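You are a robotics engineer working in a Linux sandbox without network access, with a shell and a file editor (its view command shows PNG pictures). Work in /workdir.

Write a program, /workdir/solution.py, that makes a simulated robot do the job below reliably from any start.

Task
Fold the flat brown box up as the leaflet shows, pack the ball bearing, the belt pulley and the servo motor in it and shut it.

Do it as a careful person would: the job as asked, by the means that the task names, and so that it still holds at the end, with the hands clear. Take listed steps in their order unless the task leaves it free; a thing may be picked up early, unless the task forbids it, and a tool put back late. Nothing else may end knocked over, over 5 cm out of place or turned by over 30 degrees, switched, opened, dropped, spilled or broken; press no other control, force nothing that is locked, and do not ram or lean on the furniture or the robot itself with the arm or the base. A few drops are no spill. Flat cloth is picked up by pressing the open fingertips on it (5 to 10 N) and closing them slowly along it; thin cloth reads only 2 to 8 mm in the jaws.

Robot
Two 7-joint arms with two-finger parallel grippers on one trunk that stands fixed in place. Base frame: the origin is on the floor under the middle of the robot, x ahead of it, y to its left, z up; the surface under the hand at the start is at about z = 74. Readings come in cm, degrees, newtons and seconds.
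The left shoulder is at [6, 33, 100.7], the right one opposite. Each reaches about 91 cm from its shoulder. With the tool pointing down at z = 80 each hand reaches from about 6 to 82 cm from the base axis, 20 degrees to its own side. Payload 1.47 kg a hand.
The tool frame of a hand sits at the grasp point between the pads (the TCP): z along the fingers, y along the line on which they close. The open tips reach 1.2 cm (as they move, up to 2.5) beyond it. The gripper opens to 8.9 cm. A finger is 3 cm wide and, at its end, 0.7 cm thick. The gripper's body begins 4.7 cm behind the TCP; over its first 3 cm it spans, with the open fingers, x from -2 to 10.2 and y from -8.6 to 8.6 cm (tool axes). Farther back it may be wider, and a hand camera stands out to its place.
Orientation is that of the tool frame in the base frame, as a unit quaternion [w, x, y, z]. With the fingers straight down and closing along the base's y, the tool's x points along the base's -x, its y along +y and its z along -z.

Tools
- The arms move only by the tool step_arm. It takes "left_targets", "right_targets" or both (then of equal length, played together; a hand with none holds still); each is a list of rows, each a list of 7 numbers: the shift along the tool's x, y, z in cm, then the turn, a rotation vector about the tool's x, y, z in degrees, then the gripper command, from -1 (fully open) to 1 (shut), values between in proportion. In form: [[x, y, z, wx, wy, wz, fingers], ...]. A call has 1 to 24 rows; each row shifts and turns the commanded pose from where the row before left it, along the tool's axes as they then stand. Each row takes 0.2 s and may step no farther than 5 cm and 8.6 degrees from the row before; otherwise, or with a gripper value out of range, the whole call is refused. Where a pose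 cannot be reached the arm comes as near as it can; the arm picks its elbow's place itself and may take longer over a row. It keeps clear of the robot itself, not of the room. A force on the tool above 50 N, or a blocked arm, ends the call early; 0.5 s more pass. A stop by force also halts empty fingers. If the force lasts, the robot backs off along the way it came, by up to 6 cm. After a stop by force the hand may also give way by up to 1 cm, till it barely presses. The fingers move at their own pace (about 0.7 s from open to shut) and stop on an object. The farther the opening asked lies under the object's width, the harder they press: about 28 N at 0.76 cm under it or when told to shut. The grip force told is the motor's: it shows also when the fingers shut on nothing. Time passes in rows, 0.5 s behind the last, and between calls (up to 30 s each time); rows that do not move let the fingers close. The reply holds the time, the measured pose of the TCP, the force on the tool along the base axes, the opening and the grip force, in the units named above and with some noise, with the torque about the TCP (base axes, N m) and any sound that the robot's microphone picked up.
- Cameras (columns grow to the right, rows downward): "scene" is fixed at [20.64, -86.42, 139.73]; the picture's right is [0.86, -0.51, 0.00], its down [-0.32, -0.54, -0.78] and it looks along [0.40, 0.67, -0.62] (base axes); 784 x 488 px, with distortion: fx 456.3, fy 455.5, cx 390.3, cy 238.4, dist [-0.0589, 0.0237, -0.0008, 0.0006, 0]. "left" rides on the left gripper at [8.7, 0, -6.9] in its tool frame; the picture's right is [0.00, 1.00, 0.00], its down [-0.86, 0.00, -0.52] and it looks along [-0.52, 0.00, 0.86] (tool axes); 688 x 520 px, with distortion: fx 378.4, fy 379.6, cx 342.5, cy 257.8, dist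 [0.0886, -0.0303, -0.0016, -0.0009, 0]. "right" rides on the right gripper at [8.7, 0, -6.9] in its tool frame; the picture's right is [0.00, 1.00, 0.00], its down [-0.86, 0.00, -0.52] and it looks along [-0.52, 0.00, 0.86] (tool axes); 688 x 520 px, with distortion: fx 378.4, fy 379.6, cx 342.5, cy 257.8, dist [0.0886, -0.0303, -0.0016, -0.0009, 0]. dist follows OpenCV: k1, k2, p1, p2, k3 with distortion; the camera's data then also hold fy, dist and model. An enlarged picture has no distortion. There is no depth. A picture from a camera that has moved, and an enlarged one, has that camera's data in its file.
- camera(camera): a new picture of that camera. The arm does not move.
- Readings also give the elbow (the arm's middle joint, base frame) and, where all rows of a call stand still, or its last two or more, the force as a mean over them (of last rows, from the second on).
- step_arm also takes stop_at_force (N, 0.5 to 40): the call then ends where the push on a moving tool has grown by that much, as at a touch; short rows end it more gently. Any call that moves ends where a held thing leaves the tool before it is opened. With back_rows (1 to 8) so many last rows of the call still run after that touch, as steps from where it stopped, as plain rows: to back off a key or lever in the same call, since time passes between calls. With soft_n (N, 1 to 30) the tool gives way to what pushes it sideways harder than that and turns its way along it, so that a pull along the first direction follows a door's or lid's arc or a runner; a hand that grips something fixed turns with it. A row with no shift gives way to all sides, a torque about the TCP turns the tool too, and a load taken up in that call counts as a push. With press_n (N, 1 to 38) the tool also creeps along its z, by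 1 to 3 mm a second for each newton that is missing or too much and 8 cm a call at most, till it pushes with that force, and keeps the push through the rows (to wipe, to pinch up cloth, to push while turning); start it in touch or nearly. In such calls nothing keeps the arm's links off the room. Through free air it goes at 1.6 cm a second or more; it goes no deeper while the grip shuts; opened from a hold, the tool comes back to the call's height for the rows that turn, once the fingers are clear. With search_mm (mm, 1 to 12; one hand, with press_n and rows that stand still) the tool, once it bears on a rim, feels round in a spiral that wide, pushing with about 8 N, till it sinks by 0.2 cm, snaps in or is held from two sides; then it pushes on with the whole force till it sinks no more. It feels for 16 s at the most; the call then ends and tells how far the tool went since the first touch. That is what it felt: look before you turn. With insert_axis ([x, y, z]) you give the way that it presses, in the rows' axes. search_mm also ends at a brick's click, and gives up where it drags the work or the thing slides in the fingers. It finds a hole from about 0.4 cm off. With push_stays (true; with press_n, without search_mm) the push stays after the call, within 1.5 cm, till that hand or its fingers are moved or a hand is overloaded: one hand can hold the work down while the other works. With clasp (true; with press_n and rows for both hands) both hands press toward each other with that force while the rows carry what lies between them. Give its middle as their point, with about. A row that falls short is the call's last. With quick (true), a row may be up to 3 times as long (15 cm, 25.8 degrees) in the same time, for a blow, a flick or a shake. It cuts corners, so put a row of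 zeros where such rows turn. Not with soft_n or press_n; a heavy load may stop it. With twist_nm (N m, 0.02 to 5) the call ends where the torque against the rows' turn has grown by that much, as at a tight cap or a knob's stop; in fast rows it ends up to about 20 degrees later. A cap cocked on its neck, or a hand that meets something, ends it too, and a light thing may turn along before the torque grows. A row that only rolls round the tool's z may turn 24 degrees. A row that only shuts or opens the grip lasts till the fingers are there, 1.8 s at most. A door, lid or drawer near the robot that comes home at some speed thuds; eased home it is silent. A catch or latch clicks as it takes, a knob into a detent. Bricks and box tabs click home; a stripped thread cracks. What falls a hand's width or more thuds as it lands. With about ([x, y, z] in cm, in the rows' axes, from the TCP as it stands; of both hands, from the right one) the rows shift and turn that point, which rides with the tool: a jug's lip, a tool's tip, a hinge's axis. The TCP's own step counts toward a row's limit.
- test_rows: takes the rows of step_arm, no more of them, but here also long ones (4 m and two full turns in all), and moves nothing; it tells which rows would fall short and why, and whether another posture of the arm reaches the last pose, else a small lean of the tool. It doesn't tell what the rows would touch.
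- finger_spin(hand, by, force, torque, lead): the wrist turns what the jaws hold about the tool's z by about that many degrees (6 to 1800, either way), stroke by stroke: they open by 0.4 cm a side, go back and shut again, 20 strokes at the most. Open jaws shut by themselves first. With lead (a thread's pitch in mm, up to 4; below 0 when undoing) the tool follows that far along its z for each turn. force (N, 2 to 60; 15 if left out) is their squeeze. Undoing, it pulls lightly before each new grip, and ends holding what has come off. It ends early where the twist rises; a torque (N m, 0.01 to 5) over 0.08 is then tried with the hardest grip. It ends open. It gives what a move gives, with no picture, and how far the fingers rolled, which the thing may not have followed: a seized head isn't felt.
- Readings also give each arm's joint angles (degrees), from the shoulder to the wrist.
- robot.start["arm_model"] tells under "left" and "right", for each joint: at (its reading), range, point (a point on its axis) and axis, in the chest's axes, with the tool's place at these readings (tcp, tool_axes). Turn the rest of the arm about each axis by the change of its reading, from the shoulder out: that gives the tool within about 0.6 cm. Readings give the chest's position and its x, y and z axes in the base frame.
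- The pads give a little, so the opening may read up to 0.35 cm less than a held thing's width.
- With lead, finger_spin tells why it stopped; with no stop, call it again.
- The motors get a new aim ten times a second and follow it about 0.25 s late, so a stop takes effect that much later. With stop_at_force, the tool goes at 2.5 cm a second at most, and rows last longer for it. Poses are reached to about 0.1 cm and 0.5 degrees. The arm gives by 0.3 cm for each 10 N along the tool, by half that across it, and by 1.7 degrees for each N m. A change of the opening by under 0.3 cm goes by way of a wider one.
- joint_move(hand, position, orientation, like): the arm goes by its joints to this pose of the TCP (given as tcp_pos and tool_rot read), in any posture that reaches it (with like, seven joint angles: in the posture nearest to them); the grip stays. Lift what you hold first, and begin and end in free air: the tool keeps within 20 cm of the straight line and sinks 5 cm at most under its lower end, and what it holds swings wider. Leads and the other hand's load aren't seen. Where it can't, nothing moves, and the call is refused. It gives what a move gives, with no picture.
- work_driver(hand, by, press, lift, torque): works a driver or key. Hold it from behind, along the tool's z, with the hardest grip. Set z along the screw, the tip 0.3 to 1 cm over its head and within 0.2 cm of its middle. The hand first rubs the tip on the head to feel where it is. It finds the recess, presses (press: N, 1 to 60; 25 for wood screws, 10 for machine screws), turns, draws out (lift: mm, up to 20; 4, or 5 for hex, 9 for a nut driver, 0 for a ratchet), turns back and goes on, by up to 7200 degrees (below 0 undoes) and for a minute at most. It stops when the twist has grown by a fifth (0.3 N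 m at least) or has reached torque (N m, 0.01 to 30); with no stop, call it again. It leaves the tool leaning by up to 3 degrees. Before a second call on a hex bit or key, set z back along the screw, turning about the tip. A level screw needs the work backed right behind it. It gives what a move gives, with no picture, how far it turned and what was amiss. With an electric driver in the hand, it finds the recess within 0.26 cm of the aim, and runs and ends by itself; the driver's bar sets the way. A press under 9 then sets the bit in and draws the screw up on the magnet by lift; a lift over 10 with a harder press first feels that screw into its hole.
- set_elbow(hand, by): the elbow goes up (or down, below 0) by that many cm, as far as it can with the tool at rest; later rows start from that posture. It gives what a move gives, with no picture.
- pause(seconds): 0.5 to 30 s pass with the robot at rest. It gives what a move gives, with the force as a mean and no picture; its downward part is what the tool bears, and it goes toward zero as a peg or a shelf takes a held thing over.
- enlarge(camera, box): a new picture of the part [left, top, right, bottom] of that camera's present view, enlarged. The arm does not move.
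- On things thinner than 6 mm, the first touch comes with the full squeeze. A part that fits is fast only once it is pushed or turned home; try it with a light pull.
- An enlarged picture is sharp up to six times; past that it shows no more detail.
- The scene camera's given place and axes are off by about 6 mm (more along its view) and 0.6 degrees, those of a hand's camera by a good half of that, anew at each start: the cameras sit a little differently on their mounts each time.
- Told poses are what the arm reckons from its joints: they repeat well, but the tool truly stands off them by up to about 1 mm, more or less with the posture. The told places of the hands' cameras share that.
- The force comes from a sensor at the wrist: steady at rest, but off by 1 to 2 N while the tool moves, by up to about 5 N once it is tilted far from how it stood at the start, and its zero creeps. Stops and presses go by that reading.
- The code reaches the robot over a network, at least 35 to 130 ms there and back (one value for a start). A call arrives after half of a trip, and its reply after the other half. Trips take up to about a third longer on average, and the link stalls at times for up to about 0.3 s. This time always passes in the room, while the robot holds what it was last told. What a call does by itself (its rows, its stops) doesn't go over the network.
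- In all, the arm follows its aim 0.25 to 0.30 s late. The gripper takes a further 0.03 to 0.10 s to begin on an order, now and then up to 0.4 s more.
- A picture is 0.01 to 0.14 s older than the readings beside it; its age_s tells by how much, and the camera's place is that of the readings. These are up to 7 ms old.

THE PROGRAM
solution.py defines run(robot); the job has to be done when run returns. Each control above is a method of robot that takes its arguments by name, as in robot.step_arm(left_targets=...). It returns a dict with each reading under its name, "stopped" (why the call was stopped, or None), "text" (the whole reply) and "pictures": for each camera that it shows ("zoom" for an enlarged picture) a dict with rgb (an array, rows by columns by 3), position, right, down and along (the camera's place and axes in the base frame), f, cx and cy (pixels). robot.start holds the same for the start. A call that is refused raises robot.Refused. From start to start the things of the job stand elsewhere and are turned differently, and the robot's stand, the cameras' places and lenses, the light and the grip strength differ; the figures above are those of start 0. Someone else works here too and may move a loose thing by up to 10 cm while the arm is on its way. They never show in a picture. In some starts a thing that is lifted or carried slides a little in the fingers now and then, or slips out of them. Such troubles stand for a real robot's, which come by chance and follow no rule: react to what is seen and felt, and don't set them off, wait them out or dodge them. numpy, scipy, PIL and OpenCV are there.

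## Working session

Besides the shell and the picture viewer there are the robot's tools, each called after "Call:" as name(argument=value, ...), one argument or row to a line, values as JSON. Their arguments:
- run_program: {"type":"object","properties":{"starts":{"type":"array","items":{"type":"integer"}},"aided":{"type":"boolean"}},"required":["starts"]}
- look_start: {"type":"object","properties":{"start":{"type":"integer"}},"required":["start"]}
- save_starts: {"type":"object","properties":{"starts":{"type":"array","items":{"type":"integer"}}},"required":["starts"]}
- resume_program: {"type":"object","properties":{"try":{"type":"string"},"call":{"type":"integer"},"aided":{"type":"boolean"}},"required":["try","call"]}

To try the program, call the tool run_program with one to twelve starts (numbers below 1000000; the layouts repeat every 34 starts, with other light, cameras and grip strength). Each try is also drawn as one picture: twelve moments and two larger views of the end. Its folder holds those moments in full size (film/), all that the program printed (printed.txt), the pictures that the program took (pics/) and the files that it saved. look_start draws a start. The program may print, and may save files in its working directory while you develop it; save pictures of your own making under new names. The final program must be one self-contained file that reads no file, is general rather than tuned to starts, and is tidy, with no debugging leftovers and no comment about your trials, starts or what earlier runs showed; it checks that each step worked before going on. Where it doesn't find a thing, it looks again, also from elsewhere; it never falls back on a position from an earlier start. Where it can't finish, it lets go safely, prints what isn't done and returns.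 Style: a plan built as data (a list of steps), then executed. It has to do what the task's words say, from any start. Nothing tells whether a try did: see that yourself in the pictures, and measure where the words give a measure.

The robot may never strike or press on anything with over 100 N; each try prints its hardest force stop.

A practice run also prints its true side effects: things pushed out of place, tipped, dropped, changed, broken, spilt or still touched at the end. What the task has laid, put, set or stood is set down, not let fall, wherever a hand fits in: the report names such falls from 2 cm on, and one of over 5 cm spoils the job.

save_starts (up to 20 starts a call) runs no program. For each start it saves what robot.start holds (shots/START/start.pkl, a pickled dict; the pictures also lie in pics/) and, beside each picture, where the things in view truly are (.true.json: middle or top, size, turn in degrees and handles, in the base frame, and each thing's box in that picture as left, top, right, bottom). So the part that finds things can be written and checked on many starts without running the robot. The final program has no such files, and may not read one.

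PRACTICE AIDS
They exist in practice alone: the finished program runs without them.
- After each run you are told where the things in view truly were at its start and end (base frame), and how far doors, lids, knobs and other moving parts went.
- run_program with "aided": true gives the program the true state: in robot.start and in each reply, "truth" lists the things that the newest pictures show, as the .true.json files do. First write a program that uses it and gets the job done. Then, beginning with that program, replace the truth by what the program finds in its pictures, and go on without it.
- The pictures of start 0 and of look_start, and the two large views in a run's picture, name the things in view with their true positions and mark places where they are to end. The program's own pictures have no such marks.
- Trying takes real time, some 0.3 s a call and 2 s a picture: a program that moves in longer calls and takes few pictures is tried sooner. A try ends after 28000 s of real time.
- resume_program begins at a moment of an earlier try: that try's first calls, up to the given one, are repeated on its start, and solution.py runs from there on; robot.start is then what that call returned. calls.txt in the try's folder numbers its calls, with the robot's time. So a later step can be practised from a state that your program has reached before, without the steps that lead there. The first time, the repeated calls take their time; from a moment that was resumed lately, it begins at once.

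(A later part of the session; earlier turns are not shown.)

```bash
cd /workdir; cat src/z_dev.py; cat mk.sh lg sm; cat dev/pk.py dev/v.py; ls dev; ls runs | tail -20
```

```text
np.set_printoptions(precision=2,suppress=True,linewidth=200)
_log=open('log.txt','w'); T={}; JOB=None; N=[0]; VERB=[2]
def print(*a): _log.write(' '.join(str(x) for x in a)+'\n'); _log.flush()
def note(r):
    t=r.get('truth')
    if t:
        if isinstance(t,dict): t=t.get('things',[])
        for x in t: T[x['name'].replace('flat brown box ','')]=x
SH={'left side':'Sf','right side':'Sn','left front ear':'Eff','right front ear':'Efn','left back ear':'Ebf','right back ear':'Ebn','front wall':'FW','wall top':'WT','inner wall':'IW','back wall':'BW','lid':'LID','left lid wing':'Wf','right lid wing':'Wn','lid flap':'FL'}
_prev={}
def angles(all=False):
    o=[]
    for k,s in SH.items():
        if k in T and 'now' in T[k]:
            v=round(T[k]['now'])
            if (all and v) or abs(v-_prev.get(k,0))>=1: o.append(f'{s}={v}')
            _prev[k]=v
    return ' '.join(o)
def f1(v): return '['+' '.join(f'{x:.1f}' for x in v)+']'
def f2(v): return '['+' '.join(f'{x:.2f}' for x in v)+']'
def trace(arms,control,a):
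    r=arms.reply; note(r); N[0]+=1
    if not VERB[0] and not ('out of reach' in r['text']): return
    box=JOB.box or Box(0,0,0); s=f"{N[0]:3d} {'jm' if control=='joint_move' else 'press' if 'press_n' in a else 'touch' if 'stop_at_force' in a else 'mv' if control=='step_arm' else control}"
    for h in HANDS:
        if h+'_targets' in a or a.get('hand')==h or (VERB[0]>1 and np.linalg.norm(arms.force(h))>3 and np.linalg.norm(arms.force(h)-_prev.get(h,0))>2.5):
            tcp,rot=arms.pose(h); w=arms.width(h)
            s+=f" {h[0].upper()}{f2(box.local(tcp+finger_length(w)*rot[:,2]))}"
            F=arms.force(h)@box.rot; _prev[h]=arms.force(h)
            if np.linalg.norm(F)>1.6: s+=f"F{f1(F)}"
            if w>0.05: s+=f" w{w:.2f}"+(f"/{r[h+'_finger_force']:.0f}N" if r[h+'_finger_force']>1 else '')
    if 'flat brown box' in T:
        b=T['flat brown box']; d=box.local(b['centre']); dy=(b['yaw']-box.yaw)%360-180
        k=f"{f1(d)}{dy:.0f}/{b['tilt']}"
        if k!=_prev.get('box'): s+=' box'+k
        _prev['box']=k
    s+=' '+angles()
    for n in GRIPS:
        if n in T:
            c=np.array(T[n]['centre'])
            if n in _prev and np.linalg.norm(c-_prev[n])>0.35: s+=f" {n.split()[1]}{f1(c)}/{T[n]['tilt']}"
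            if n not in _prev or np.linalg.norm(c-_prev[n])>0.35: _prev[n]=c
    if r['stopped'] and 'as much' not in r['stopped']: s+=' STOP '+r['stopped'].split(';')[0][:110]
    for l in r['text'].split('\n'):
        if 'reach' in l or 'sound' in l.lower() or 'click' in l.lower() or 'heard' in l.lower(): s+=' !'+l[:160]
    print(s)
    if r['stopped'] and 'limit' in r['stopped']: print(r['text'])
import pickle
NAMES={'left side':'far side','right side':'near side','left front ear':'far front ear','right front ear':'near front ear','left back ear':'far back ear','right back ear':'near back ear','front wall':'front wall','wall top':'wall top','inner wall':'inner wall','back wall':'back wall','lid':'lid','left lid wing':'far wing','right lid wing':'near wing','lid flap':'flap'}
def true_box():
    b=T['flat brown box']; return Box(b['centre'][0],b['centre'][1],(b['yaw']%360)-180,{n:T[k]['now'] for k,n in NAMES.items() if k in T})
def true_parts():
    return {n:Part(np.array([*T[n]['centre'][:2],TABLE]),T[n]['yaw']) for n in GRIPS if n in T}
K=[0]
def photograph(job,hand):
    r=job.arms.robot.camera(camera=hand); note(r); K[0]+=1; N[0]+=1
    p=dict(r['pictures'][hand]); p['truth']={k:dict(v) for k,v in T.items()}; p['hand']=hand; p['step']=STEP[0]
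    t=r.get('truth') or []; p['fresh']=[x['name'] for x in (t.get('things',[]) if isinstance(t,dict) else t)]
    pickle.dump(p,open(f'{K[0]:02d}_{STEP[0]}_{hand}.pkl','wb'))
    return View(r['pictures'][hand],job.mounts[hand])
if USE_TRUTH:
    def find_blank(views): return true_box()
    def find_parts(views): return true_parts()
    def refit(view,box,panels): JOB.parts.update(true_parts()); return true_box()
STEP=['sv']
def dev(robot,first=0,last=99,place=None):
    global JOB
    note(robot.start); job=JOB=Job(robot); job.box=true_box() if T else None
    if first==0: survey(job)
    else:
        job.parts=true_parts(); job.place=Box(*place,0.0); job.bare=np.ones(DESK.points.shape[:2],bool); job.calibrated=True
    for i,step in enumerate(PLAN):
        if not first<=i<=last: continue
        STEP[0]=f's{i}'
        try: carry_out(job,step)
        except (Failed,robot.Refused) as e: print('FAILED',i,step.what,e); break
    print('END',angles(True),{n:f1(job.box.local(T[n]['centre'])) for n in GRIPS if n in T})

def snap(job,cam,name,box=None):
    from PIL import Image
    r=job.arms.robot.enlarge(camera=cam,box=box) if box else job.arms.robot.camera(camera=cam)
    note(r); Image.fromarray(r['pictures']['zoom' if box else cam]['rgb']).save(name+'.png')
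#!/bin/bash
# mk.sh USE_TRUTH "dev args" [extra.py]
cd /workdir; (cat src/[a-y]*_*.py; echo "USE_TRUTH=$1"; cat src/z_dev.py) > solution.py; if [ -n "$3" ]; then cat $3 >> solution.py; fi
echo "def run(robot): dev(robot,$2)" >> solution.py; python -c "import solution"; rm -f log.txt
#!/bin/bash
# lg [pattern] : condensed log of a run
if [ -n "$1" ]; then d=$(ls -d /workdir/runs/$1*/ | tail -1); else d=$(ls -d /workdir/runs/*/ | tail -1); fi; echo $d
cat $d/log.txt | grep -v '^ *[0-9]* \(mv\|touch\|jm\) [LR]\[[^]]*\]\( w[0-9.]*\)\? *$' | sed 's/stopped in row/row/' | cut -c1-200
#!/bin/bash
# sm RUN : one-paragraph summary of each start of a run
for d in /workdir/runs/$1*/; do echo "--- $(basename $d)"; grep -v '^ *[0-9]* \|^==\|^left\|^right\|^chest\|^time\|^edge\|^$' $d/log.txt | cut -c1-260; grep -h 'out of reach\|STOP' $d/log.txt | grep '^ *[0-9]' | grep -v 'w8.*left the tool' | cut -c1-250; done
import pickle,glob,numpy as np,cv2,sys
def load(pat): return [dict(pickle.load(open(f,'rb')),file=f) for f in sorted(glob.glob('/workdir/runs/'+pat))]
def sheet(ims,cols,out='/workdir/v/a.png',scale=1.0):
    ims=[cv2.resize(i,None,fx=scale,fy=scale,interpolation=cv2.INTER_AREA if scale<1 else cv2.INTER_CUBIC) if scale!=1 else i for i in ims]
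    h=max(i.shape[0] for i in ims); w=max(i.shape[1] for i in ims)
    rows=-(-len(ims)//cols); S=np.zeros((rows*h,cols*w,3),'u1')
    for k,i in enumerate(ims):
        if i.ndim==2: i=np.dstack([i]*3)
        S[k//cols*h:k//cols*h+i.shape[0],k%cols*w:k%cols*w+i.shape[1]]=i
    cv2.imwrite(out,S[:,:,::-1])
if __name__=='__main__':
    sheet([p['rgb'] for a in sys.argv[3:] for p in load(a)],int(sys.argv[1]),scale=float(sys.argv[2]))
import sys; sys.path.insert(0,'/workdir/dev')
from pk import *
for f in sorted(glob.glob('/workdir/src/[ab]*_*.py')): exec(compile(open(f).read(),f,'exec'))
np.set_printoptions(precision=2,suppress=True,linewidth=200)
NAMES={'left side':'far side','right side':'near side','left front ear':'far front ear','right front ear':'near front ear','left back ear':'far back ear','right back ear':'near back ear','front wall':'front wall','wall top':'wall top','inner wall':'inner wall','back wall':'back wall','lid':'lid','left lid wing':'far wing','right lid wing':'near wing','lid flap':'flap'}
def tbox(p):
    T=p['truth']; b=T['flat brown box']
    return Box(b['centre'][0],b['centre'][1],b['yaw']%360-180,{n:T[k]['now'] for k,n in NAMES.items() if k in T})
def overlay(view,box,s=2):
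    im=cv2.resize(view.picture['rgb'],None,fx=s,fy=s,interpolation=cv2.INTER_CUBIC)
    for n,(R,t) in box.frames().items():
        o=PANELS[n][1]+[0,0,CARD/2]; P=np.vstack([np.linspace(a,b,int(np.linalg.norm(a-b)/0.5)+2) for a,b in zip(o,np.roll(o,-1,0))])@R.T+t
        for u in (view.project(P)+0.5)*s-0.5: cv2.circle(im,tuple(np.int32(np.round(u*8))),6,(0,0,255),-1,cv2.LINE_AA,3)
    return im
e1.py
e2.py
e3.py
e4.py
e5.py
kin.py
lib.py
o2.py
outline.py
pk.py
sheet.py
sheet2.py
top.py
v.py
x.py
046_start4
047_start4
048_start4
049_start4
050_start15
050_start26
050_start3
051_start26
052_start26
053_start26
053_start3
054_start12
054_start20
054_start21
054_start3
055_start20
056_start12
056_start20
056_start21
056_start3
```

```bash
cd /workdir; ./lg 056_start12 | tail -60
```

```text
== turn the ears in 198.9
 93 mv R[4.96 -14.02 12.02] box[0.0 0.0 0.1]0/0 
 96 touch L[-2.96 12.48 0.45] box[0.0 0.0 0.2]0/0 
 97 press L[-2.97 12.49 0.34]F[1.3 -1.7 8.9] 
100 mv R[10.50 12.55 3.74] w0.31/23N Sf=85 Eff=1
101 mv L[-3.02 12.61 0.36]F[-0.4 0.2 10.2] R[8.50 4.77 3.94]F[1.4 -1.8 -0.1] w0.31/23N box[0.2 0.1 0.2]1/1 Eff=151 FW=1 BW=-1
102 mv R[7.04 9.08 12.47] w1.99 box[0.2 0.1 0.2]0/0 Sf=71 Eff=80 FW=0 BW=0
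105 mv R[10.55 -12.62 3.76]F[1.3 -1.0 0.7] w0.31/23N Sf=86 Ebf=1
106 mv R[8.48 -4.44 3.95]F[-2.4 2.9 2.3] w0.31/23N box[0.1 0.0 0.1]0/0 Sf=84 Ebf=152
107 mv R[7.03 -9.06 12.44] w1.99 box[0.2 0.0 0.2]0/0 Sf=72 Ebf=79
110 mv R[-10.45 -12.44 3.74] w0.28/24N box[0.1 -0.1 0.2]0/0 Sn=84 Eff=79 Ebn=0
111 mv R[-8.51 -4.76 3.92]F[-1.0 -4.0 1.0] w0.31/23N box[0.1 0.0 0.2]0/0 Ebn=152
112 mv R[-7.10 -9.01 12.46] w1.99 Sn=72 Ebn=80
113 mv L[-2.97 12.53 0.37]F[1.4 -1.9 8.9] R[2.06 -4.93 9.94] 
116 press R[2.00 -5.03 0.39]F[2.4 1.0 8.9] box[0.1 0.0 0.1]0/0 
117 mv L[-3.25 12.79 9.65] R[2.00 -5.04 0.37]F[1.3 0.5 11.1] 
120 mv L[-10.48 12.51 3.74] w0.31/23N box[0.0 0.0 0.2]0/0 Sn=84 Efn=0
121 mv L[-8.48 4.71 3.92]F[-0.1 1.3 -1.5] w0.28/23N box[0.0 0.0 0.1]0/0 Efn=152
122 mv L[-7.13 8.97 12.53] w1.99 Sn=72 Efn=79
123 mv R[1.59 -5.10 11.72] box[-0.1 0.0 0.2]0/0 
== lift the front 301.8
127 mv L[-0.06 20.93 10.03] box[0.0 0.0 0.2]0/0 
130 touch R[0.00 -3.01 0.48] box[0.0 0.0 0.1]0/0 
131 press R[-0.03 -3.04 0.37]F[3.7 -1.6 19.2] 
137 mv L[0.04 21.26 -0.00]F[-1.5 6.3 1.9] 
138 mv L[0.05 21.25 -0.00]F[-2.8 9.8 3.4] 
139 mv L[0.04 21.14 0.85]F[-0.6 9.0 -0.3] FW=3 WT=2 IW=1
140 mv L[0.11 20.92 1.87]F[-0.7 11.2 0.5] box[0.0 -0.1 0.1]0/0 FW=4 WT=6 IW=5
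141 mv L[0.13 20.51 2.85]F[-1.6 12.7 2.2] R[-0.10 -3.21 0.36]F[2.5 -3.9 19.8] box[0.0 -0.2 0.1]-1/0 FW=5 WT=10 IW=10
142 mv L[0.20 19.60 3.80]F[-1.0 10.8 3.5] box[0.0 -0.3 0.1]-1/0 FW=0 WT=26 IW=18
143 mv L[0.18 18.64 4.68]F[-3.1 11.3 8.4] WT=38 IW=19
144 mv L[0.03 22.35 0.28] WT=14 IW=4
145 mv R[-0.71 -2.93 10.22] box[0.0 -0.2 0.1]-1/0 
== roll the front wall over the ears and lock it 344.6
149 mv R[10.90 -2.00 9.93] w4.96 box[0.0 0.0 0.1]0/0 
151 mv R[10.14 -1.96 2.24] w0.28/23N box[0.0 0.0 0.2]0/0 Sf=90 Ebn=79
152 mv L[-4.99 22.02 6.15] box[0.0 0.0 0.1]0/0 
153 touch L[-4.90 21.99 0.26] box[0.0 0.0 0.2]0/0 
154 mv L[-6.36 8.48 6.28]F[-2.8 2.1 2.0] w8.71/2N R[10.28 -2.16 2.23]F[2.4 -2.8 1.1] w0.31/23N box[0.1 -0.2 0.1]0/0 Sn=90 Eff=87 Efn=87 FW=48 WT=73 IW=15
155 mv L[-6.53 5.45 4.23]F[1.5 1.3 9.6] w8.85/6N box[0.0 -0.2 0.1]0/0 Sn=89 Eff=90 Efn=93 FW=50 WT=100
156 mv L[-8.22 7.66 3.10] w8.60 box[-0.0 0.1 0.1]0/0 Sn=72 Eff=82 Efn=79 FW=20 WT=53 IW=5
157 mv L[-5.81 8.50 3.01]F[-8.9 4.5 1.4] w8.71/3N R[10.61 -2.63 2.26]F[8.2 -3.7 -0.1] w0.87/26N box[1.3 1.7 0.2]-14/0 Eff=80 FW=11 WT=76 IW=8
158 mv L[-6.38 7.55 3.06]F[-18.9 16.1 -0.2] w5.32/9N R[11.20 -3.77 2.45]F[19.5 -15.6 -0.3] w0.73/25N box[1.5 -0.1 0.7]-10/2 Sn=65 Efn=96 FW=12 WT=79 IW=9 BW=-1
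159 mv L[-6.43 7.69 1.99]F[-20.4 16.8 3.8] w4.73/8N box[1.6 -0.2 0.3]-10/1 Sn=58 Eff=81 Efn=104 FW=14 IW=10
160 mv L[-6.42 7.90 0.92]F[-21.0 16.0 6.7] w4.17/9N box[1.7 -0.2 0.3]-10/1 Sn=54 Eff=82 Efn=103 WT=86 IW=11 BW=-2
161 mv L[-6.17 7.93 0.58]F[-24.8 20.7 13.5] w3.95/21N R[11.39 -4.25 2.24]F[24.3 -20.5 -6.0] w0.73/26N box[1.8 -0.4 0.2]-11/0 Sn=55 Efn=123 FW=22 WT=84 BW=0
162 mv L[-6.10 8.67 0.59]F[-20.5 15.7 9.2] w3.72/21N R[11.20 -3.95 2.23]F[20.6 -17.3 -4.3] w0.76/27N box[1.7 0.1 0.2]-12/0 Sn=56 Eff=83 Efn=121 FW=23
163 mv L[-6.07 9.17 0.79]F[-19.1 18.7 8.5] w2.41/26N R[11.21 -3.88 2.39]F[19.2 -17.1 -1.7] w0.76/26N box[1.7 0.0 0.3]-12/1 Sf=91 Sn=57 Efn=102 FW=14 WT=85 BW=-1
164 mv L[-5.84 8.93 0.82]F[-21.5 20.4 15.0] w2.52/26N R[11.32 -4.33 2.35]F[21.4 -21.3 -2.7] w0.76/26N box[1.8 -0.4 0.2]-12/1 Sf=90 Eff=85 Efn=110 FW=26 WT=80 IW=10
165 mv L[-5.93 9.16 0.87]F[-18.1 19.1 9.4] w1.85/26N box[1.8 -0.3 0.3]-11/1 Sf=91 Sn=55 Efn=95 FW=15 WT=84
166 mv L[-5.95 8.93 0.92]F[-24.4 21.9 17.8] w1.93/26N R[11.47 -4.33 2.37]F[23.7 -20.5 -4.5] w0.67/26N box[2.0 -0.5 0.2]-11/1 Sf=92 Sn=46 Eff=89 Efn=103 FW=28 WT=79
167 mv L[-6.09 9.16 0.90]F[-20.9 22.0 13.6] w1.20/26N box[2.0 -0.5 0.3]-10/1 Sn=42 Efn=88 FW=16 WT=82
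168 mv L[-6.42 9.17 0.58]F[-27.4 25.0 16.2] w0.64/26N R[11.73 -4.21 2.57]F[28.4 -18.7 -4.4] w0.64/25N box[2.1 -0.7 0.4]-9/2 Sn=12 Efn=94 FW=27 WT=83 BW=-2
169 mv L[-5.90 8.33 7.36]F[-12.9 6.7 4.3] w2.04/26N R[10.65 -2.78 2.23]F[12.9 -6.2 -1.5] w1.15/26N box[0.7 1.0 2.3]-10/12 Sn=27 Efn=121 FW=61 WT=41 IW=5 BW=0 Wf=3
170 touch L[-6.57 8.50 6.49]F[-8.2 2.8 -5.4] w0.36/23N R[11.09 -2.83 2.74]F[7.5 -0.9 4.5] w0.39/24N box[1.0 -0.3 1.7]-3/6 Efn=88 Ebn=78 FW=28 WT=40 IW=4
171 mv L[-6.01 8.30 14.95]F[-1.0 -0.0 -6.9] w0.31/24N R[10.70 -2.71 2.70]F[1.0 0.5 8.2] w1.60/26N box[0.3 -0.2 5.9]-1/29 Sf=91 Sn=4 Eff=87 Efn=85 WT=41 BW=6 Wf=7
172 mv R[11.28 -3.60 11.76] w2.97 box[0.8 -0.8 8.4]-6/15 Sf=75 Sn=26 Eff=80 Efn=75 BW=1 Wf=1
173 mv L[-7.53 43.02 23.95] w8.88 box[0.9 -0.9 0.2]-8/0 Sf=72 Sn=30 Eff=79 Efn=76 FW=24 WT=42 BW=0
FAILED 8 roll the front wall over the ears and lock it it didn't work out
END Sf=72 Sn=30 Eff=79 Efn=76 Ebf=79 Ebn=78 FW=24 WT=42 IW=4 Wf=1 {'ball bearing': '[-9.2 34.1 0.9]', 'belt pulley': '[1.1 37.1 0.9]', 'servo motor': '[9.1 44.0 0.9]'}
```

```bash
cd /workdir; ./lg 056_start21 | head -90
```

```text
/workdir/runs/056_start21/
  1 mv L[-31.62 24.22 26.40] w8.88 R[-21.01 -10.45 30.20] w8.88 box[0.0 0.0 0.1]0/0 
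  4 jm L[-20.56 32.66 37.45]F[0.1 -0.3 1.6] w8.88 
edge 47.5 [ 65.5 -15.4  74. ] -18.0
== move the parts out of the way 11.1
  9 mv L[-11.79 22.02 11.43]F[0.7 -0.3 1.5] w8.88 
 13 mv L[-10.53 21.75 0.37]F[0.1 -0.9 2.2] w4.52/28N box[0.1 -0.2 0.1]0/0 
 14 mv L[-13.74 29.17 3.46] w4.52/28N  bearing[61.3 16.6 78.0]/1
 15 touch L[-13.57 29.01 2.28] w4.52/28N  bearing[61.5 16.4 76.8]/0
 16 touch L[-13.68 29.13 0.40] w4.52/28N  bearing[61.4 16.5 74.9]/0
 18 mv L[-20.87 21.59 11.53]F[0.8 -0.7 1.6] w8.88 
 22 mv L[-18.47 21.30 0.42]F[-0.1 -0.1 1.8] w4.00/28N 
 23 mv L[-21.32 29.04 3.51] w4.00/28N  motor[52.9 19.5 78.0]/0
 24 touch L[-21.27 29.04 2.27] w4.00/28N  motor[52.9 19.5 76.8]/0
 25 touch L[-21.27 29.06 0.44] w4.00/27N  motor[52.9 19.5 75.0]/0
== fold up the near side 54.4
 30 mv R[0.06 -14.02 12.00] box[0.0 0.0 0.1]0/0 
 37 press R[0.95 -2.59 0.29]F[9.0 4.2 23.1] box[-0.1 -0.0 0.1]0/0 
 40 touch L[-17.71 0.04 0.04] box[-0.2 -0.1 0.1]0/0 
 43 mv L[-17.06 -0.10 0.05]F[-12.3 2.9 5.0] 
 44 mv L[-17.06 -0.10 0.06]F[-17.3 4.8 6.9] 
 45 mv L[-17.00 -0.09 0.47]F[-14.0 1.8 -0.8] Sn=4
 46 mv L[-16.73 -0.17 1.32]F[-15.8 1.8 -0.4] box[-0.1 -0.1 0.1]0/0 Sn=13
 47 mv L[-16.38 -0.17 1.67]F[0.9 -0.4 1.5] R[0.87 -2.60 0.45]F[-1.5 0.8 4.5] w1.40 box[0.2 -0.3 0.1]0/0 Sn=0 STOP row 3 (right hand): the force on the tool passed its limit at 50 N (the readings are f
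time: 93.4
left_tcp_pos: [49.92, -10.73, 78.1]
left_tool_rot: [-0.011, 0.159, 0.987, 0.005]
left_wrist_force: [0.7, -0.7, 1.5]
left_wrist_torque: [0.09, 0.04, -0.03]
left_width: 0.0
left_finger_force: 19.5
left_joint angles: [33.3, 43.6, 14.9, 86.8, -12.5, 52.8, -146.3]
left_elbow: [25.19, 18.8, 118.39]
right_tcp_pos: [64.92, -19.04, 76.77]
right_tool_rot: [-0.175, 0.929, -0.319, 0.071]
right_wrist_force: [-1.2, 1.2, 4.5]
right_wrist_torque: [-0.06, 0.15, -0.01]
right_width: 1.4
right_finger_force: 0.0
right_joint angles: [5.2, 34.1, 7.2, 111.2, 28.5, 19.7, 22.8]
right_elbow: [26.6, -30.5, 122.0]
left joints allow a turn about the tool's z of: [50.0, -360.0]
chest position: [-0.03, 0.0, 100.7]
chest axes: [[1.0, 0.0, 0.0002], [0.0, 1.0, 0.0], [-0.0002, 0.0, 1.0]]
stops so far: 1, the hardest at 50 N
row 3 (right hand): the force on the tool passed its limit at 50 N (the readings are from after the stop); the commanded pose is now the measured one
fold up the near side: row 3 (right hand): the force on the tool passed its limit at 50 N (the readings are from after the stop); the commanded pose is now the measured one
 48 mv L[-16.45 -0.16 13.87] R[0.98 -2.70 0.37]F[0.8 1.0 3.5] box[0.3 -0.2 0.1]0/0 
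 50 mv L[-25.34 4.42 19.81] R[-7.58 -7.90 19.71] 
== fold up the near side 111.3
 55 mv R[0.05 -14.03 12.03] box[0.0 0.0 0.1]0/0 
 61 touch R[1.05 -2.44 0.42]F[0.4 1.0 1.3] 
 62 press R[0.78 -2.57 0.29]F[6.6 2.7 23.3] box[-0.2 -0.1 0.1]0/0 
 68 mv L[-17.07 0.06 0.05]F[-13.0 4.4 4.5] 
 69 mv L[-17.08 0.06 0.05]F[-15.1 4.3 5.1] 
 70 mv L[-17.05 0.06 0.59]F[-12.5 2.4 -1.1] Sn=6
 71 mv L[-16.73 -0.01 1.35]F[-15.3 2.3 -1.1] box[0.0 -0.1 0.1]0/0 Sn=14
 72 mv L[-16.49 -0.09 1.47] R[0.89 -2.64 0.37]F[-0.8 1.6 3.2] box[0.3 -0.1 0.1]0/0 Sn=0 STOP row 3 (right hand): the force on the tool passed its limit at 50 N (the readings are from after the
time: 149.9
left_tcp_pos: [50.06, -10.91, 77.9]
left_tool_rot: [-0.015, 0.16, 0.987, 0.002]
left_wrist_force: [0.5, 0.3, -0.3]
left_wrist_torque: [-0.05, 0.06, -0.01]
left_width: 0.0
left_finger_force: 22.8
left_joint angles: [25.4, 46.4, 25.6, 85.6, -21.6, 54.6, -141.4]
left_elbow: [27.09, 20.53, 117.5]
right_tcp_pos: [65.13, -19.36, 76.63]
right_tool_rot: [-0.174, 0.928, -0.322, 0.072]
right_wrist_force: [-0.3, 1.8, 3.2]
right_wrist_torque: [-0.11, 0.16, 0.0]
right_width: 0.0
right_finger_force: 0.1
right_joint angles: [4.4, 34.4, 7.7, 111.0, 27.7, 19.6, 23.4]
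right_elbow: [26.79, -30.7, 121.89]
left joints allow a turn about the tool's z of: [40.0, -350.0]
chest position: [0.0, -0.0, 100.68]
chest axes: [[1.0, 0.0, 0.0], [0.0, 1.0, 0.0], [0.0, 0.0, 1.0]]
stops so far: 2, the hardest at 50 N
row 3 (right hand): the force on the tool passed its limit at 50 N (the readings are from after the stop); the commanded pose is now the measured one
fold up the near side: row 3 (right hand): the force on the tool passed its limit at 50 N (the readings are from after the stop); the commanded pose is now the measured one
 75 mv L[-25.36 4.44 20.08] R[-7.73 -7.85 19.88] 
== fold up the near side 167.6
 80 mv R[-0.07 -14.02 11.99] box[0.0 0.0 0.1]0/0 
 86 touch R[1.05 -2.42 0.39]F[0.4 0.9 1.7] 
 87 press R[0.91 -2.50 0.30]F[7.4 3.9 22.7] box[-0.1 -0.0 0.1]0/0 
 91 mv L[-17.76 -0.12 0.10] box[-0.2 -0.1 0.1]0/0 
 93 mv L[-17.02 0.03 0.04]F[-11.5 2.6 3.1] 
 94 mv L[-17.01 0.03 0.04]F[-17.3 4.8 6.1] 
 95 mv L[-16.96 -0.01 0.56]F[-15.5 3.1 -0.7] box[-0.1 -0.1 0.1]0/0 Sn=5
```

```bash
cd /workdir; for r in 054_start12 054_start20 055_start20 056_start12 056_start20 056_start3 053_start26; do echo "--- $r"; ./lg $r | grep -A22 'fold up the near side [0-9]' | grep -v '^left_t\|^right_t\|^chest\|elbow\|^time' | head -24 | cut -c1-170; done
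```

```text
--- 054_start12
== fold up the near side 54.9
 35 press L[1.04 2.45 0.29]F[6.4 -1.3 22.7] 
 41 mv R[-16.93 0.04 0.18]F[-10.5 0.6 5.3] 
 42 mv R[-16.94 0.05 0.19]F[-17.4 0.5 9.5] 
 43 mv R[-15.87 0.02 1.08] Sn=1
 45 mv L[1.03 2.46 0.29]F[5.7 0.4 24.9] R[-17.81 -0.01 2.99] 
 49 touch R[-17.02 -0.06 0.07] Sn=0
 50 mv R[-16.97 0.02 0.05]F[-11.3 -1.3 1.5] 
 51 mv R[-16.74 -0.05 0.17]F[-18.7 -0.5 5.6] box[0.3 -0.1 0.1]1/0 Sn=1 STOP row 3 (left hand): the force on the tool passed its limit at 50 N (the readings are from after
 52 mv L[1.15 2.40 0.45]F[0.6 1.4 3.1] R[-15.74 0.03 1.04] box[0.8 -0.1 0.1]0/0 
fold up the near side: the edge of the card isn't there
FAILED 2 fold up the near side it didn't work out
END Sn=1 {'ball bearing': '[3.2 32.9 0.9]', 'belt pulley': '[13.2 28.8 0.9]', 'servo motor': '[23.7 29.1 0.9]'}
--- 054_start20
== fold up the near side 10.7
 14 press L[0.90 2.48 0.32]F[7.0 -3.7 22.6] 
 19 touch R[-16.91 -0.06 0.18] box[-0.1 0.0 0.1]0/0 
 20 mv R[-16.91 -0.03 0.14]F[-11.5 -0.9 6.1] 
 21 mv R[-16.90 -0.03 0.12]F[-16.2 -1.2 9.1] box[0.0 0.0 0.1]0/0 
 22 mv R[-16.87 -0.05 0.64]F[-14.1 1.6 -0.5] Sn=6
 23 mv R[-16.59 -0.07 1.40]F[-15.9 -0.1 -0.4] box[0.1 0.1 0.1]0/0 Sn=14
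 24 mv R[-16.36 -0.09 1.61] box[0.4 0.1 0.1]1/0 Sn=0 STOP row 3 (left hand): the force on the tool passed its limit at 50 N (the readings are from after the 
 25 mv L[1.08 2.56 0.48]F[0.7 0.5 3.2] R[-18.13 -0.03 0.26] 
 30 touch R[-16.08 -0.04 0.13] box[0.8 0.0 0.1]0/0 
fold up the near side: the edge of the card isn't there
FAILED 2 fold up the near side it didn't work out
END  {'ball bearing': '[-0.3 36.8 0.9]', 'belt pulley': '[14.2 28.4 0.9]', 'servo motor': '[-4.9 27.9 0.9]'}
--- 055_start20
--- 056_start12
== fold up the near side 57.0
 35 press L[1.05 2.49 0.29]F[6.3 -0.7 22.4] 
 41 mv R[-16.99 -0.02 0.03]F[-9.0 -0.2 1.4] 
 42 mv R[-16.98 -0.02 0.04]F[-16.6 -0.4 5.7] 
 43 mv R[-16.93 -0.01 0.54]F[-15.3 -0.4 -0.4] Sn=6
 44 mv R[-16.59 -0.06 1.30]F[-15.8 -1.5 -0.6] box[0.2 -0.0 0.1]1/0 Sn=13
 45 mv R[-16.17 -0.08 2.17]F[-19.1 -1.3 2.6] box[0.4 0.0 0.1]1/0 Sn=23
 46 mv R[-15.56 -0.11 3.13]F[-21.6 -1.0 9.0] Sn=36
 47 mv R[-18.08 0.03 0.28] Sn=13
 48 mv R[-8.20 -4.92 2.57]F[-8.1 2.4 9.4] Sn=142 Efn=-15 Ebn=-15
 49 mv L[1.30 2.55 0.30]F[7.7 0.7 24.2] R[-14.07 -5.02 10.72] Sn=72 Efn=-2 Ebn=-2
 50 mv L[0.22 2.94 7.80] box[-0.2 0.4 0.1]1/0 
== slide the blank to the work place 115.0
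 54 mv R[-10.64 -3.01 10.07] w4.96 box[0.0 0.0 0.1]0/0 
 56 mv R[-10.38 -3.00 3.57] w0.28/23N box[0.1 -0.1 0.1]0/0 Sn=85
 57 mv R[-20.70 4.45 3.55]F[1.2 -0.7 2.7] w0.31/23N box[-10.1 1.6 0.2]-31/0 Sn=84
 58 mv R[-10.44 -3.09 12.56] w4.00 box[0.1 0.0 0.1]0/0 Sn=72
== calibrate 132.6
 62 mv R[0.33 -1.30 25.48] w8.85 box[0.0 0.0 0.1]0/0 
== fold up the far side 144.8
 71 mv L[-1.23 2.55 10.10]F[1.5 -0.5 0.3] 
 74 press L[-1.50 2.43 0.30]F[-7.6 1.7 23.1] 
 75 mv R[17.71 0.00 3.03] box[0.0 -0.1 0.1]0/0 
--- 056_start20
== fold up the near side 10.9
 14 press L[0.98 2.57 0.32]F[6.9 -2.0 23.7] box[-0.1 0.0 0.1]0/0 
 20 mv R[-16.96 0.02 0.05]F[-10.9 -0.2 4.4] 
 21 mv R[-16.96 0.02 0.06]F[-16.0 0.7 6.9] 
 22 mv R[-16.92 0.02 0.65]F[-14.0 1.8 -0.7] Sn=6
 23 mv R[-16.62 -0.10 1.35]F[-16.3 0.9 -0.6] box[0.1 0.1 0.1]1/0 Sn=14
 24 mv R[-16.21 -0.13 2.23]F[-18.4 -1.1 2.7] box[0.2 0.1 0.1]1/0 Sn=23
 25 mv L[1.19 2.63 0.33]F[9.9 -2.0 22.7] R[-15.66 -0.15 3.14]F[-21.8 -2.2 9.2] box[0.2 0.2 0.1]1/0 Sn=34
 26 mv R[-18.09 -0.07 0.26] Sn=12
 27 mv R[-8.23 -4.82 2.60]F[-9.1 1.4 10.3] Sn=143 Efn=-16 Ebn=-16
 28 mv R[-14.10 -4.93 10.73] Sn=72 Efn=-4 Ebn=-4
 29 mv L[0.04 2.99 8.20] box[-0.5 0.4 0.1]1/0 
== slide the blank to the work place 70.6
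 34 mv R[-10.51 -3.07 10.08] w4.96 box[0.0 0.0 0.1]0/0 
 36 mv R[-10.37 -2.98 3.57]F[0.1 -0.4 1.7] w0.27/25N Sn=85
 37 mv R[-13.97 -12.76 3.58]F[0.3 1.0 3.5] w0.27/25N box[-3.2 -12.0 0.2]-12/0 Sn=84
 38 mv R[-10.55 -2.97 12.65] w4.01 box[-0.1 -0.1 0.1]0/0 Sn=72
== calibrate 87.9
 42 mv R[0.30 -1.26 25.43] w8.87 box[0.0 0.0 0.1]0/0 
== fold up the far side 100.2
 54 press L[-1.50 2.39 0.29]F[-6.8 1.8 22.6] 
 59 touch R[17.02 -0.09 0.19]F[1.7 -0.3 0.0] Sf=1
 60 mv R[17.04 0.06 0.06]F[11.2 1.2 1.1] 
--- 056_start3
== fold up the near side 66.8
 39 press R[0.94 -2.44 0.33]F[8.1 2.6 22.7] 
 41 touch L[-17.89 0.02 0.56] box[-0.1 0.1 0.1]0/0 
 44 touch L[-17.05 -0.03 0.15] box[-0.1 0.0 0.1]0/0 
 45 mv L[-17.00 0.01 0.04]F[-9.1 -0.0 2.4] 
 46 mv L[-16.99 0.01 0.05]F[-16.8 1.4 6.8] 
 47 mv L[-16.96 -0.00 0.61]F[-14.2 1.0 -0.5] box[0.0 0.0 0.1]0/0 Sn=6
 48 mv L[-16.61 0.03 1.33]F[-16.0 0.8 -0.1] box[0.1 -0.0 0.1]0/0 Sn=13
 49 mv L[-14.97 0.04 2.55] box[0.3 -0.0 0.1]0/0 Sn=0
 51 mv L[-17.85 0.01 3.01] R[1.02 -2.56 0.34]F[8.3 -0.4 25.0] 
 56 mv L[-16.66 0.00 0.04]F[-10.4 1.5 0.5] 
 57 mv L[-16.63 0.01 0.05]F[-20.1 1.1 7.9] 
 58 mv L[-16.57 -0.03 0.59]F[-17.7 2.4 -0.1] Sn=6
 59 mv L[-16.18 0.02 1.45]F[-16.0 3.5 -0.1] box[0.6 -0.0 0.1]-1/0 Sn=14
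 60 mv L[-14.38 0.01 2.51] box[0.8 -0.1 0.1]-1/0 Sn=1
 63 touch L[-17.54 0.00 0.59] box[0.7 -0.1 0.1]-1/0 
 67 mv L[-16.19 0.03 0.04]F[-7.2 1.1 0.3] 
 68 mv L[-16.18 0.02 0.04]F[-14.8 2.5 4.4] 
 69 mv L[-16.17 0.03 0.67]F[-12.9 1.2 -0.5] Sn=7
 70 mv L[-15.99 0.03 1.48]F[-15.7 2.8 -0.1] Sn=16
 71 mv L[-15.63 0.06 2.35]F[-18.9 1.9 3.8] box[0.8 -0.1 0.1]-1/0 Sn=26
 72 mv L[-14.81 0.05 3.60]F[-18.2 0.1 10.3] Sn=43
 73 mv L[-17.31 -0.03 0.36] Sn=17
--- 053_start26
== fold up the near side 112.2
 56 mv R[-17.75 -0.07 9.95] box[0.0 0.0 0.2]0/0 
 60 touch L[1.00 2.46 0.41] box[0.0 0.0 0.1]0/0 
 61 press L[0.84 2.52 0.32]F[7.1 -2.4 23.3] box[-0.1 0.0 0.1]0/0 
 66 touch R[-16.98 -0.00 0.21] box[-0.2 0.1 0.1]0/0 
 67 mv R[-16.97 -0.01 0.09]F[-9.0 1.2 -0.2] 
 68 mv R[-16.94 -0.05 0.08]F[-16.0 0.3 0.3] box[-0.0 0.1 0.1]0/0 
 69 mv R[-16.82 -0.08 0.84]F[-15.9 0.2 -0.7] box[-0.0 0.1 0.1]1/0 Sn=8
 70 mv R[-16.62 -0.08 1.64]F[-17.5 0.3 0.2] Sn=17
 71 mv R[-16.21 -0.09 2.60]F[-17.5 -2.3 3.7] Sn=29
 72 mv R[-15.63 -0.06 3.47]F[-18.6 -4.1 9.4] Sn=40
 73 mv R[-18.02 -0.02 0.21] Sn=16
 74 mv R[-8.35 -4.92 2.68]F[-6.0 -3.4 11.9] Sn=143 Efn=-16 Ebn=-16
 75 mv R[-14.10 -5.00 10.76] Sn=73 Efn=-4 Ebn=-4
 76 mv L[-0.21 2.55 7.84] box[-0.9 0.3 0.2]1/0 Sn=72
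== slide the blank to the work place 173.3
 80 mv R[-10.40 -3.06 9.97] w4.99 box[0.0 0.0 0.2]0/0 
 82 mv R[-10.40 -2.97 3.53]F[0.9 -0.1 2.5] w0.29/25N Sn=85
 83 mv R[-7.29 -8.71 3.53]F[-1.3 0.9 3.1] w0.29/25N box[0.4 -1.2 0.3]28/1 Sn=87
 84 mv R[-10.58 -3.01 12.56] w4.00 box[-0.2 0.0 0.1]0/0 Sn=73
== calibrate 193.3
 88 mv R[0.31 -1.33 25.45] w8.84 box[0.0 0.0 0.1]0/0 
== fold up the far side 206.0
```

```bash
cd /workdir; for r in 056_start20 053_start26 052_start26 051_start26 050_start15 049_start4; do echo "--- $r"; ./lg $r | grep -A36 '== lift the front' | cut -c1-190 | awk '/== slide/{exit} {print}'; done
```

```text
--- 056_start20
== lift the front 260.0
107 mv L[0.05 20.97 10.03] box[0.0 0.0 0.2]0/0 
110 touch R[-0.07 -3.01 0.52] box[0.0 0.0 0.1]0/0 
111 press R[-0.06 -3.03 0.36]F[2.7 -0.9 18.7] 
117 mv L[0.02 21.20 -0.00]F[-0.8 5.5 1.6] 
118 mv L[0.05 21.17 0.01]F[-3.0 10.2 3.9] 
119 mv L[0.06 21.11 0.78]F[-0.3 9.2 -0.5] FW=3 WT=2 IW=1
120 mv L[0.13 20.87 1.88]F[-1.0 11.5 0.8] R[-0.09 -3.14 0.37]F[1.4 -3.2 20.3] box[0.0 -0.1 0.1]0/0 FW=4 WT=6 IW=5
121 mv L[0.20 20.47 2.84]F[-1.3 13.6 2.5] box[0.0 -0.2 0.1]0/0 WT=11 IW=10
122 mv L[0.18 19.61 3.78]F[-0.8 10.9 3.9] FW=0 WT=26 IW=17
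123 mv L[0.19 18.69 4.67]F[-3.0 10.6 8.4] WT=38 IW=18
124 mv L[0.00 22.27 0.35] WT=14 IW=4
125 mv R[-0.63 -2.88 10.12] box[-0.1 -0.2 0.1]0/0 
== roll the front wall over the ears and lock it 303.2
129 mv R[10.81 -1.99 10.11] w5.00 box[0.0 0.0 0.1]0/0 
131 mv R[10.13 -1.95 2.15] w0.27/25N box[-0.1 -0.0 0.2]0/0 Sf=90 Sn=72
134 mv L[-6.49 8.48 6.23]F[-2.6 1.5 2.2] w8.67/2N R[10.34 -2.17 2.13]F[3.1 -2.3 -0.4] w0.31/25N box[0.1 -0.2 0.2]0/0 Sn=89 Eff=88 Efn=87 Ebn=79 FW=58 WT=70 IW=14
135 mv L[-6.76 5.50 3.84]F[0.6 0.4 7.1] w8.77/4N box[-0.1 -0.1 0.1]0/0 Eff=89 Efn=92 FW=78 WT=89 IW=15
136 mv L[-8.05 7.49 3.63]F[1.1 1.0 6.0] w8.70/3N box[-0.1 -0.1 0.1]1/0 Sn=90 Eff=102 Efn=101 FW=86 WT=88 IW=12
137 mv L[-5.51 8.18 3.41]F[-0.6 0.4 4.8] w8.70/3N box[0.0 0.0 0.2]0/0 Sn=91 Eff=90 Efn=106 FW=90 WT=87
138 mv L[-5.53 6.53 4.00]F[-0.3 0.8 3.7] w5.07 Efn=104 WT=88 IW=13
139 mv L[-5.53 6.47 3.91]F[-6.8 5.0 24.0] w4.83/11N box[0.0 0.0 0.1]0/0 Sn=92 WT=87 IW=18
140 mv L[-5.40 7.04 1.60]F[1.7 -0.9 1.0] w3.81/1N box[-0.1 0.2 0.1]0/0 Sn=90 Efn=90 FW=89 WT=96 IW=45 STOP row 3 (left hand): the held thing left the tool
141 mv L[-5.57 7.31 0.63]F[0.7 -1.8 3.2] w3.33/1N box[-0.1 0.1 0.2]0/0 WT=97 IW=58
142 mv L[-5.59 8.32 0.54]F[0.2 -1.7 1.0] w0.92/22N box[-0.1 -0.0 0.2]0/0 Sn=88 FW=90 WT=71 IW=110
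143 mv L[-5.57 8.27 7.42] box[-0.1 0.1 0.2]0/0 Sn=89 WT=78 IW=101
144 touch L[-5.55 8.25 5.68] WT=81 IW=98 !heard: click, click
148 mv R[-1.27 -4.92 25.47]F[-0.3 -0.3 -1.6] w8.87 
--- 053_start26
== lift the front 363.0
153 mv L[-0.10 20.89 10.06] box[0.0 0.0 0.1]0/0 
156 touch R[0.07 -2.94 0.51]F[-0.5 1.5 0.6] 
157 press R[0.11 -2.97 0.36]F[3.6 1.1 19.3] 
163 mv L[0.02 21.25 -0.00]F[-1.4 6.4 1.8] 
164 mv L[0.03 21.23 -0.00]F[-1.8 10.1 2.7] 
165 mv L[0.07 21.14 0.90]F[-0.1 9.3 -0.5] FW=3 WT=2 IW=2
166 mv L[0.08 20.95 1.80]F[-1.1 11.7 0.5] R[0.03 -3.06 0.36]F[2.1 -0.9 21.0] box[0.0 -0.1 0.1]-1/0 FW=4 WT=5 IW=5
167 mv L[0.13 20.50 2.86]F[-0.8 13.5 2.3] box[0.0 -0.2 0.1]-1/0 FW=5 WT=11 IW=10
168 mv L[0.13 19.60 3.82]F[-1.5 11.5 3.9] R[0.01 -3.19 0.38]F[2.1 -2.5 19.1] box[-0.1 -0.2 0.1]-1/0 FW=0 WT=26 IW=17
169 mv L[0.15 18.64 4.73]F[-3.4 11.2 8.1] WT=38 IW=18
170 mv L[0.03 22.31 0.26] WT=14 IW=4
171 mv R[-0.60 -2.90 10.46]F[-0.3 1.6 -0.1] box[-0.2 -0.2 0.1]-1/0 
== roll the front wall over the ears and lock it 407.4
175 mv R[10.95 -2.07 9.97] w4.99 box[0.0 0.0 0.1]0/0 
177 mv R[10.11 -1.99 2.33] w0.29/25N box[-0.1 0.1 0.1]0/0 Sf=90
178 mv L[-4.79 22.02 5.90] R[10.12 -1.99 2.33]F[-1.0 -1.4 2.8] w0.29/25N box[-0.1 0.1 0.2]0/0 Sf=89
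179 touch L[-4.97 21.99 0.31] box[-0.1 0.1 0.1]0/0 Sf=90
180 mv L[-6.44 8.49 6.23]F[-4.3 3.2 2.9] w8.53/4N R[10.24 -2.09 2.28]F[2.6 -2.0 1.1] w0.31/25N box[0.0 -0.1 0.1]0/0 Sn=92 Eff=88 Efn=89 Ebn=79 FW=66 WT=61 IW=14
181 mv L[-6.41 7.69 6.20]F[0.2 1.2 1.7] w8.68/2N box[0.0 0.0 0.1]0/0 Sn=91 FW=72 WT=60 IW=13 STOP row 3 (left hand): the held thing left the tool
182 mv L[-6.64 5.55 3.89]F[2.0 1.5 8.3] w8.79/6N box[-0.1 -0.1 0.1]0/0 Sn=87 Eff=89 Efn=92 FW=84 WT=82 IW=15
183 mv L[-8.27 7.54 3.50]F[-0.6 1.3 5.0] w8.71/3N box[0.0 -0.1 0.2]0/0 Sn=91 Eff=90 Efn=101 FW=89 WT=90 IW=13
184 mv L[-5.58 8.24 3.35]F[-1.3 1.3 3.5] w8.71/2N FW=90 WT=89 IW=12
185 mv L[-5.52 6.62 3.87]F[-0.5 1.8 3.1] w5.04 box[0.0 -0.1 0.1]0/0 Efn=100 WT=91 IW=13
186 mv L[-5.51 6.74 2.76]F[0.1 0.3 4.7] w4.47/2N Efn=94 WT=98 IW=22
187 mv L[-5.49 6.97 1.49]F[0.1 -1.2 2.6] w3.85/2N box[0.0 0.0 0.2]0/0 Efn=92 IW=44
188 mv L[-5.53 7.32 0.61]F[-0.5 -0.0 5.1] w3.48 box[0.0 0.0 0.1]0/0 Efn=91 IW=57
189 mv L[-5.53 8.30 0.51] w0.91/22N box[0.1 0.0 0.2]0/0 Sn=88 Efn=90 WT=71 IW=109
190 mv L[-5.49 8.25 7.33] box[0.0 -0.1 0.2]0/0 Sn=89 WT=79 IW=100
191 touch L[-5.47 8.22 5.68]F[-0.4 1.6 1.0] box[0.0 -0.1 0.1]0/0 WT=81 IW=98 !heard: click, click
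192 mv L[-5.55 8.24 13.66] box[0.0 -0.1 0.2]0/0 
193 mv R[10.36 -2.27 11.49] w2.99 box[0.0 -0.1 0.1]0/0 
--- 052_start26
--- 051_start26
--- 050_start15
--- 049_start4
```

```bash
cd /workdir; ./lg 056_start3 | head -32 | cut -c1-220; echo ...; ./lg 056_start3 | grep -A30 '== slide the blank' | cut -c1-330; sed -n 1,60p dev/kin.py
```

```text
/workdir/runs/056_start3/
  1 mv L[-21.83 8.64 33.11] w8.88 R[0.80 -17.01 31.77] w8.88 box[0.0 0.0 0.1]0/0 
edge 32.5 [48.8  6.3 74. ] -40.0
== move the parts out of the way 10.8
 12 touch L[-17.48 16.66 0.94] w7.40  pulley[53.7 31.7 74.9]/0
move the parts out of the way: the belt pulley isn't between the jaws
 16 mv L[-25.58 10.76 20.02] R[20.64 -46.74 30.07] w8.88 
== move the parts out of the way 37.5
 25 mv L[-12.57 22.59 0.27] w4.24/27N 
 26 mv L[-4.14 26.20 3.61] w4.24/26N  pulley[62.5 29.1 78.3]/0
 27 touch L[-4.10 26.17 2.25] w4.24/27N  pulley[62.5 29.0 76.9]/0
 28 touch L[-4.07 26.21 0.26] w4.24/27N  pulley[62.5 29.0 75.0]/0
== fold up the near side 66.8
 39 press R[0.94 -2.44 0.33]F[8.1 2.6 22.7] 
 41 touch L[-17.89 0.02 0.56] box[-0.1 0.1 0.1]0/0 
 44 touch L[-17.05 -0.03 0.15] box[-0.1 0.0 0.1]0/0 
 45 mv L[-17.00 0.01 0.04]F[-9.1 -0.0 2.4] 
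 46 mv L[-16.99 0.01 0.05]F[-16.8 1.4 6.8] 
 47 mv L[-16.96 -0.00 0.61]F[-14.2 1.0 -0.5] box[0.0 0.0 0.1]0/0 Sn=6
 48 mv L[-16.61 0.03 1.33]F[-16.0 0.8 -0.1] box[0.1 -0.0 0.1]0/0 Sn=13
 49 mv L[-14.97 0.04 2.55] box[0.3 -0.0 0.1]0/0 Sn=0
 51 mv L[-17.85 0.01 3.01] R[1.02 -2.56 0.34]F[8.3 -0.4 25.0] 
 56 mv L[-16.66 0.00 0.04]F[-10.4 1.5 0.5] 
 57 mv L[-16.63 0.01 0.05]F[-20.1 1.1 7.9] 
 58 mv L[-16.57 -0.03 0.59]F[-17.7 2.4 -0.1] Sn=6
 59 mv L[-16.18 0.02 1.45]F[-16.0 3.5 -0.1] box[0.6 -0.0 0.1]-1/0 Sn=14
 60 mv L[-14.38 0.01 2.51] box[0.8 -0.1 0.1]-1/0 Sn=1
 63 touch L[-17.54 0.00 0.59] box[0.7 -0.1 0.1]-1/0 
 67 mv L[-16.19 0.03 0.04]F[-7.2 1.1 0.3] 
 68 mv L[-16.18 0.02 0.04]F[-14.8 2.5 4.4] 
 69 mv L[-16.17 0.03 0.67]F[-12.9 1.2 -0.5] Sn=7
 70 mv L[-15.99 0.03 1.48]F[-15.7 2.8 -0.1] Sn=16
...
== slide the blank to the work place 168.0
 80 mv R[-8.34 -3.13 13.54] w4.96 box[0.0 0.0 0.1]0/0 
 83 mv R[-10.33 -3.03 3.49]F[0.6 0.9 1.5] w0.28/24N box[0.0 0.0 0.2]0/0 Sn=86
 84 mv R[5.87 -20.45 3.46]F[0.8 0.7 3.8] w0.28/24N box[13.2 -12.5 0.2]31/0  !right hand out of reach, approached as far as the arm can: row 20 (row 20: joint 7 at its end (1 is at the shoulder); short
slide the blank to the work place: a hand can't reach where it should
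 86 mv R[5.82 -20.42 13.86] w2.28 box[13.3 -12.4 0.1]31/0 Sn=73
 87 mv L[-25.49 7.07 29.99] w8.88 R[2.61 -29.84 19.83] w2.28 
 89 mv R[1.47 -23.76 21.25] w8.88  !right hand out of reach, approached as far as the arm can: row 5 (row 5: joint 2, 7 at its end (1 is at the shoulder); short by 0.8 cm and 3.0 degrees)
FAILED 3 slide the blank to the work place a hand can't reach where it should
END Sn=73 Efn=-7 Ebn=-7 {'ball bearing': '[7.3 26.5 0.9]', 'belt pulley': '[-4.9 26.5 0.9]', 'servo motor': '[-21.2 8.5 0.9]'}
import pickle,numpy as np
from scipy.spatial.transform import Rotation as Rot
from scipy.optimize import least_squares
M=pickle.load(open('/workdir/shots/0/start.pkl','rb'))['arm_model']
def fk(h,q):
    m=M[h]; R=np.eye(3); t=np.zeros(3); pts=[]
    for i in range(7):
        p=np.array(m['point'][i]); r=Rot.from_rotvec(np.radians(q[i]-m['at'][i])*np.array(m['axis'][i])).as_matrix()
        pts.append(R@p+t+[0,0,100.7]); t=R@(p-r@p)+t; R=R@r
    return R@np.array(m['tcp'])+t+[0,0,100.7],R@np.array(m['tool_axes']).T,pts
def ik(h,p,R,q0):
    rg=np.array(M[h]['range'])
    def f(q):
        a,b,_=fk(h,q); return np.r_[a-p,30*Rot.from_matrix(b.T@R).as_rotvec(),0.002*(q-q0)]
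    r=least_squares(f,np.clip(q0,rg[:,0]+1,rg[:,1]-1),bounds=(rg[:,0],rg[:,1])); return r.x,np.linalg.norm(r.fun[:6])
if __name__=='__main__':
    np.set_printoptions(precision=1,suppress=True)
    from lib import frame
    for h,p in (('left',[45,15,95]),('right',[45,-25,95]),('left',[52,-12,77]),('right',[70,-16,77])):
        q,e=ik(h,np.array(p,float),frame([0,0,-1],[1,0,0]),np.array([0,0,0,110,0,80,0.])); print(h,p,q,e,fk(h,q)[2][3])
```

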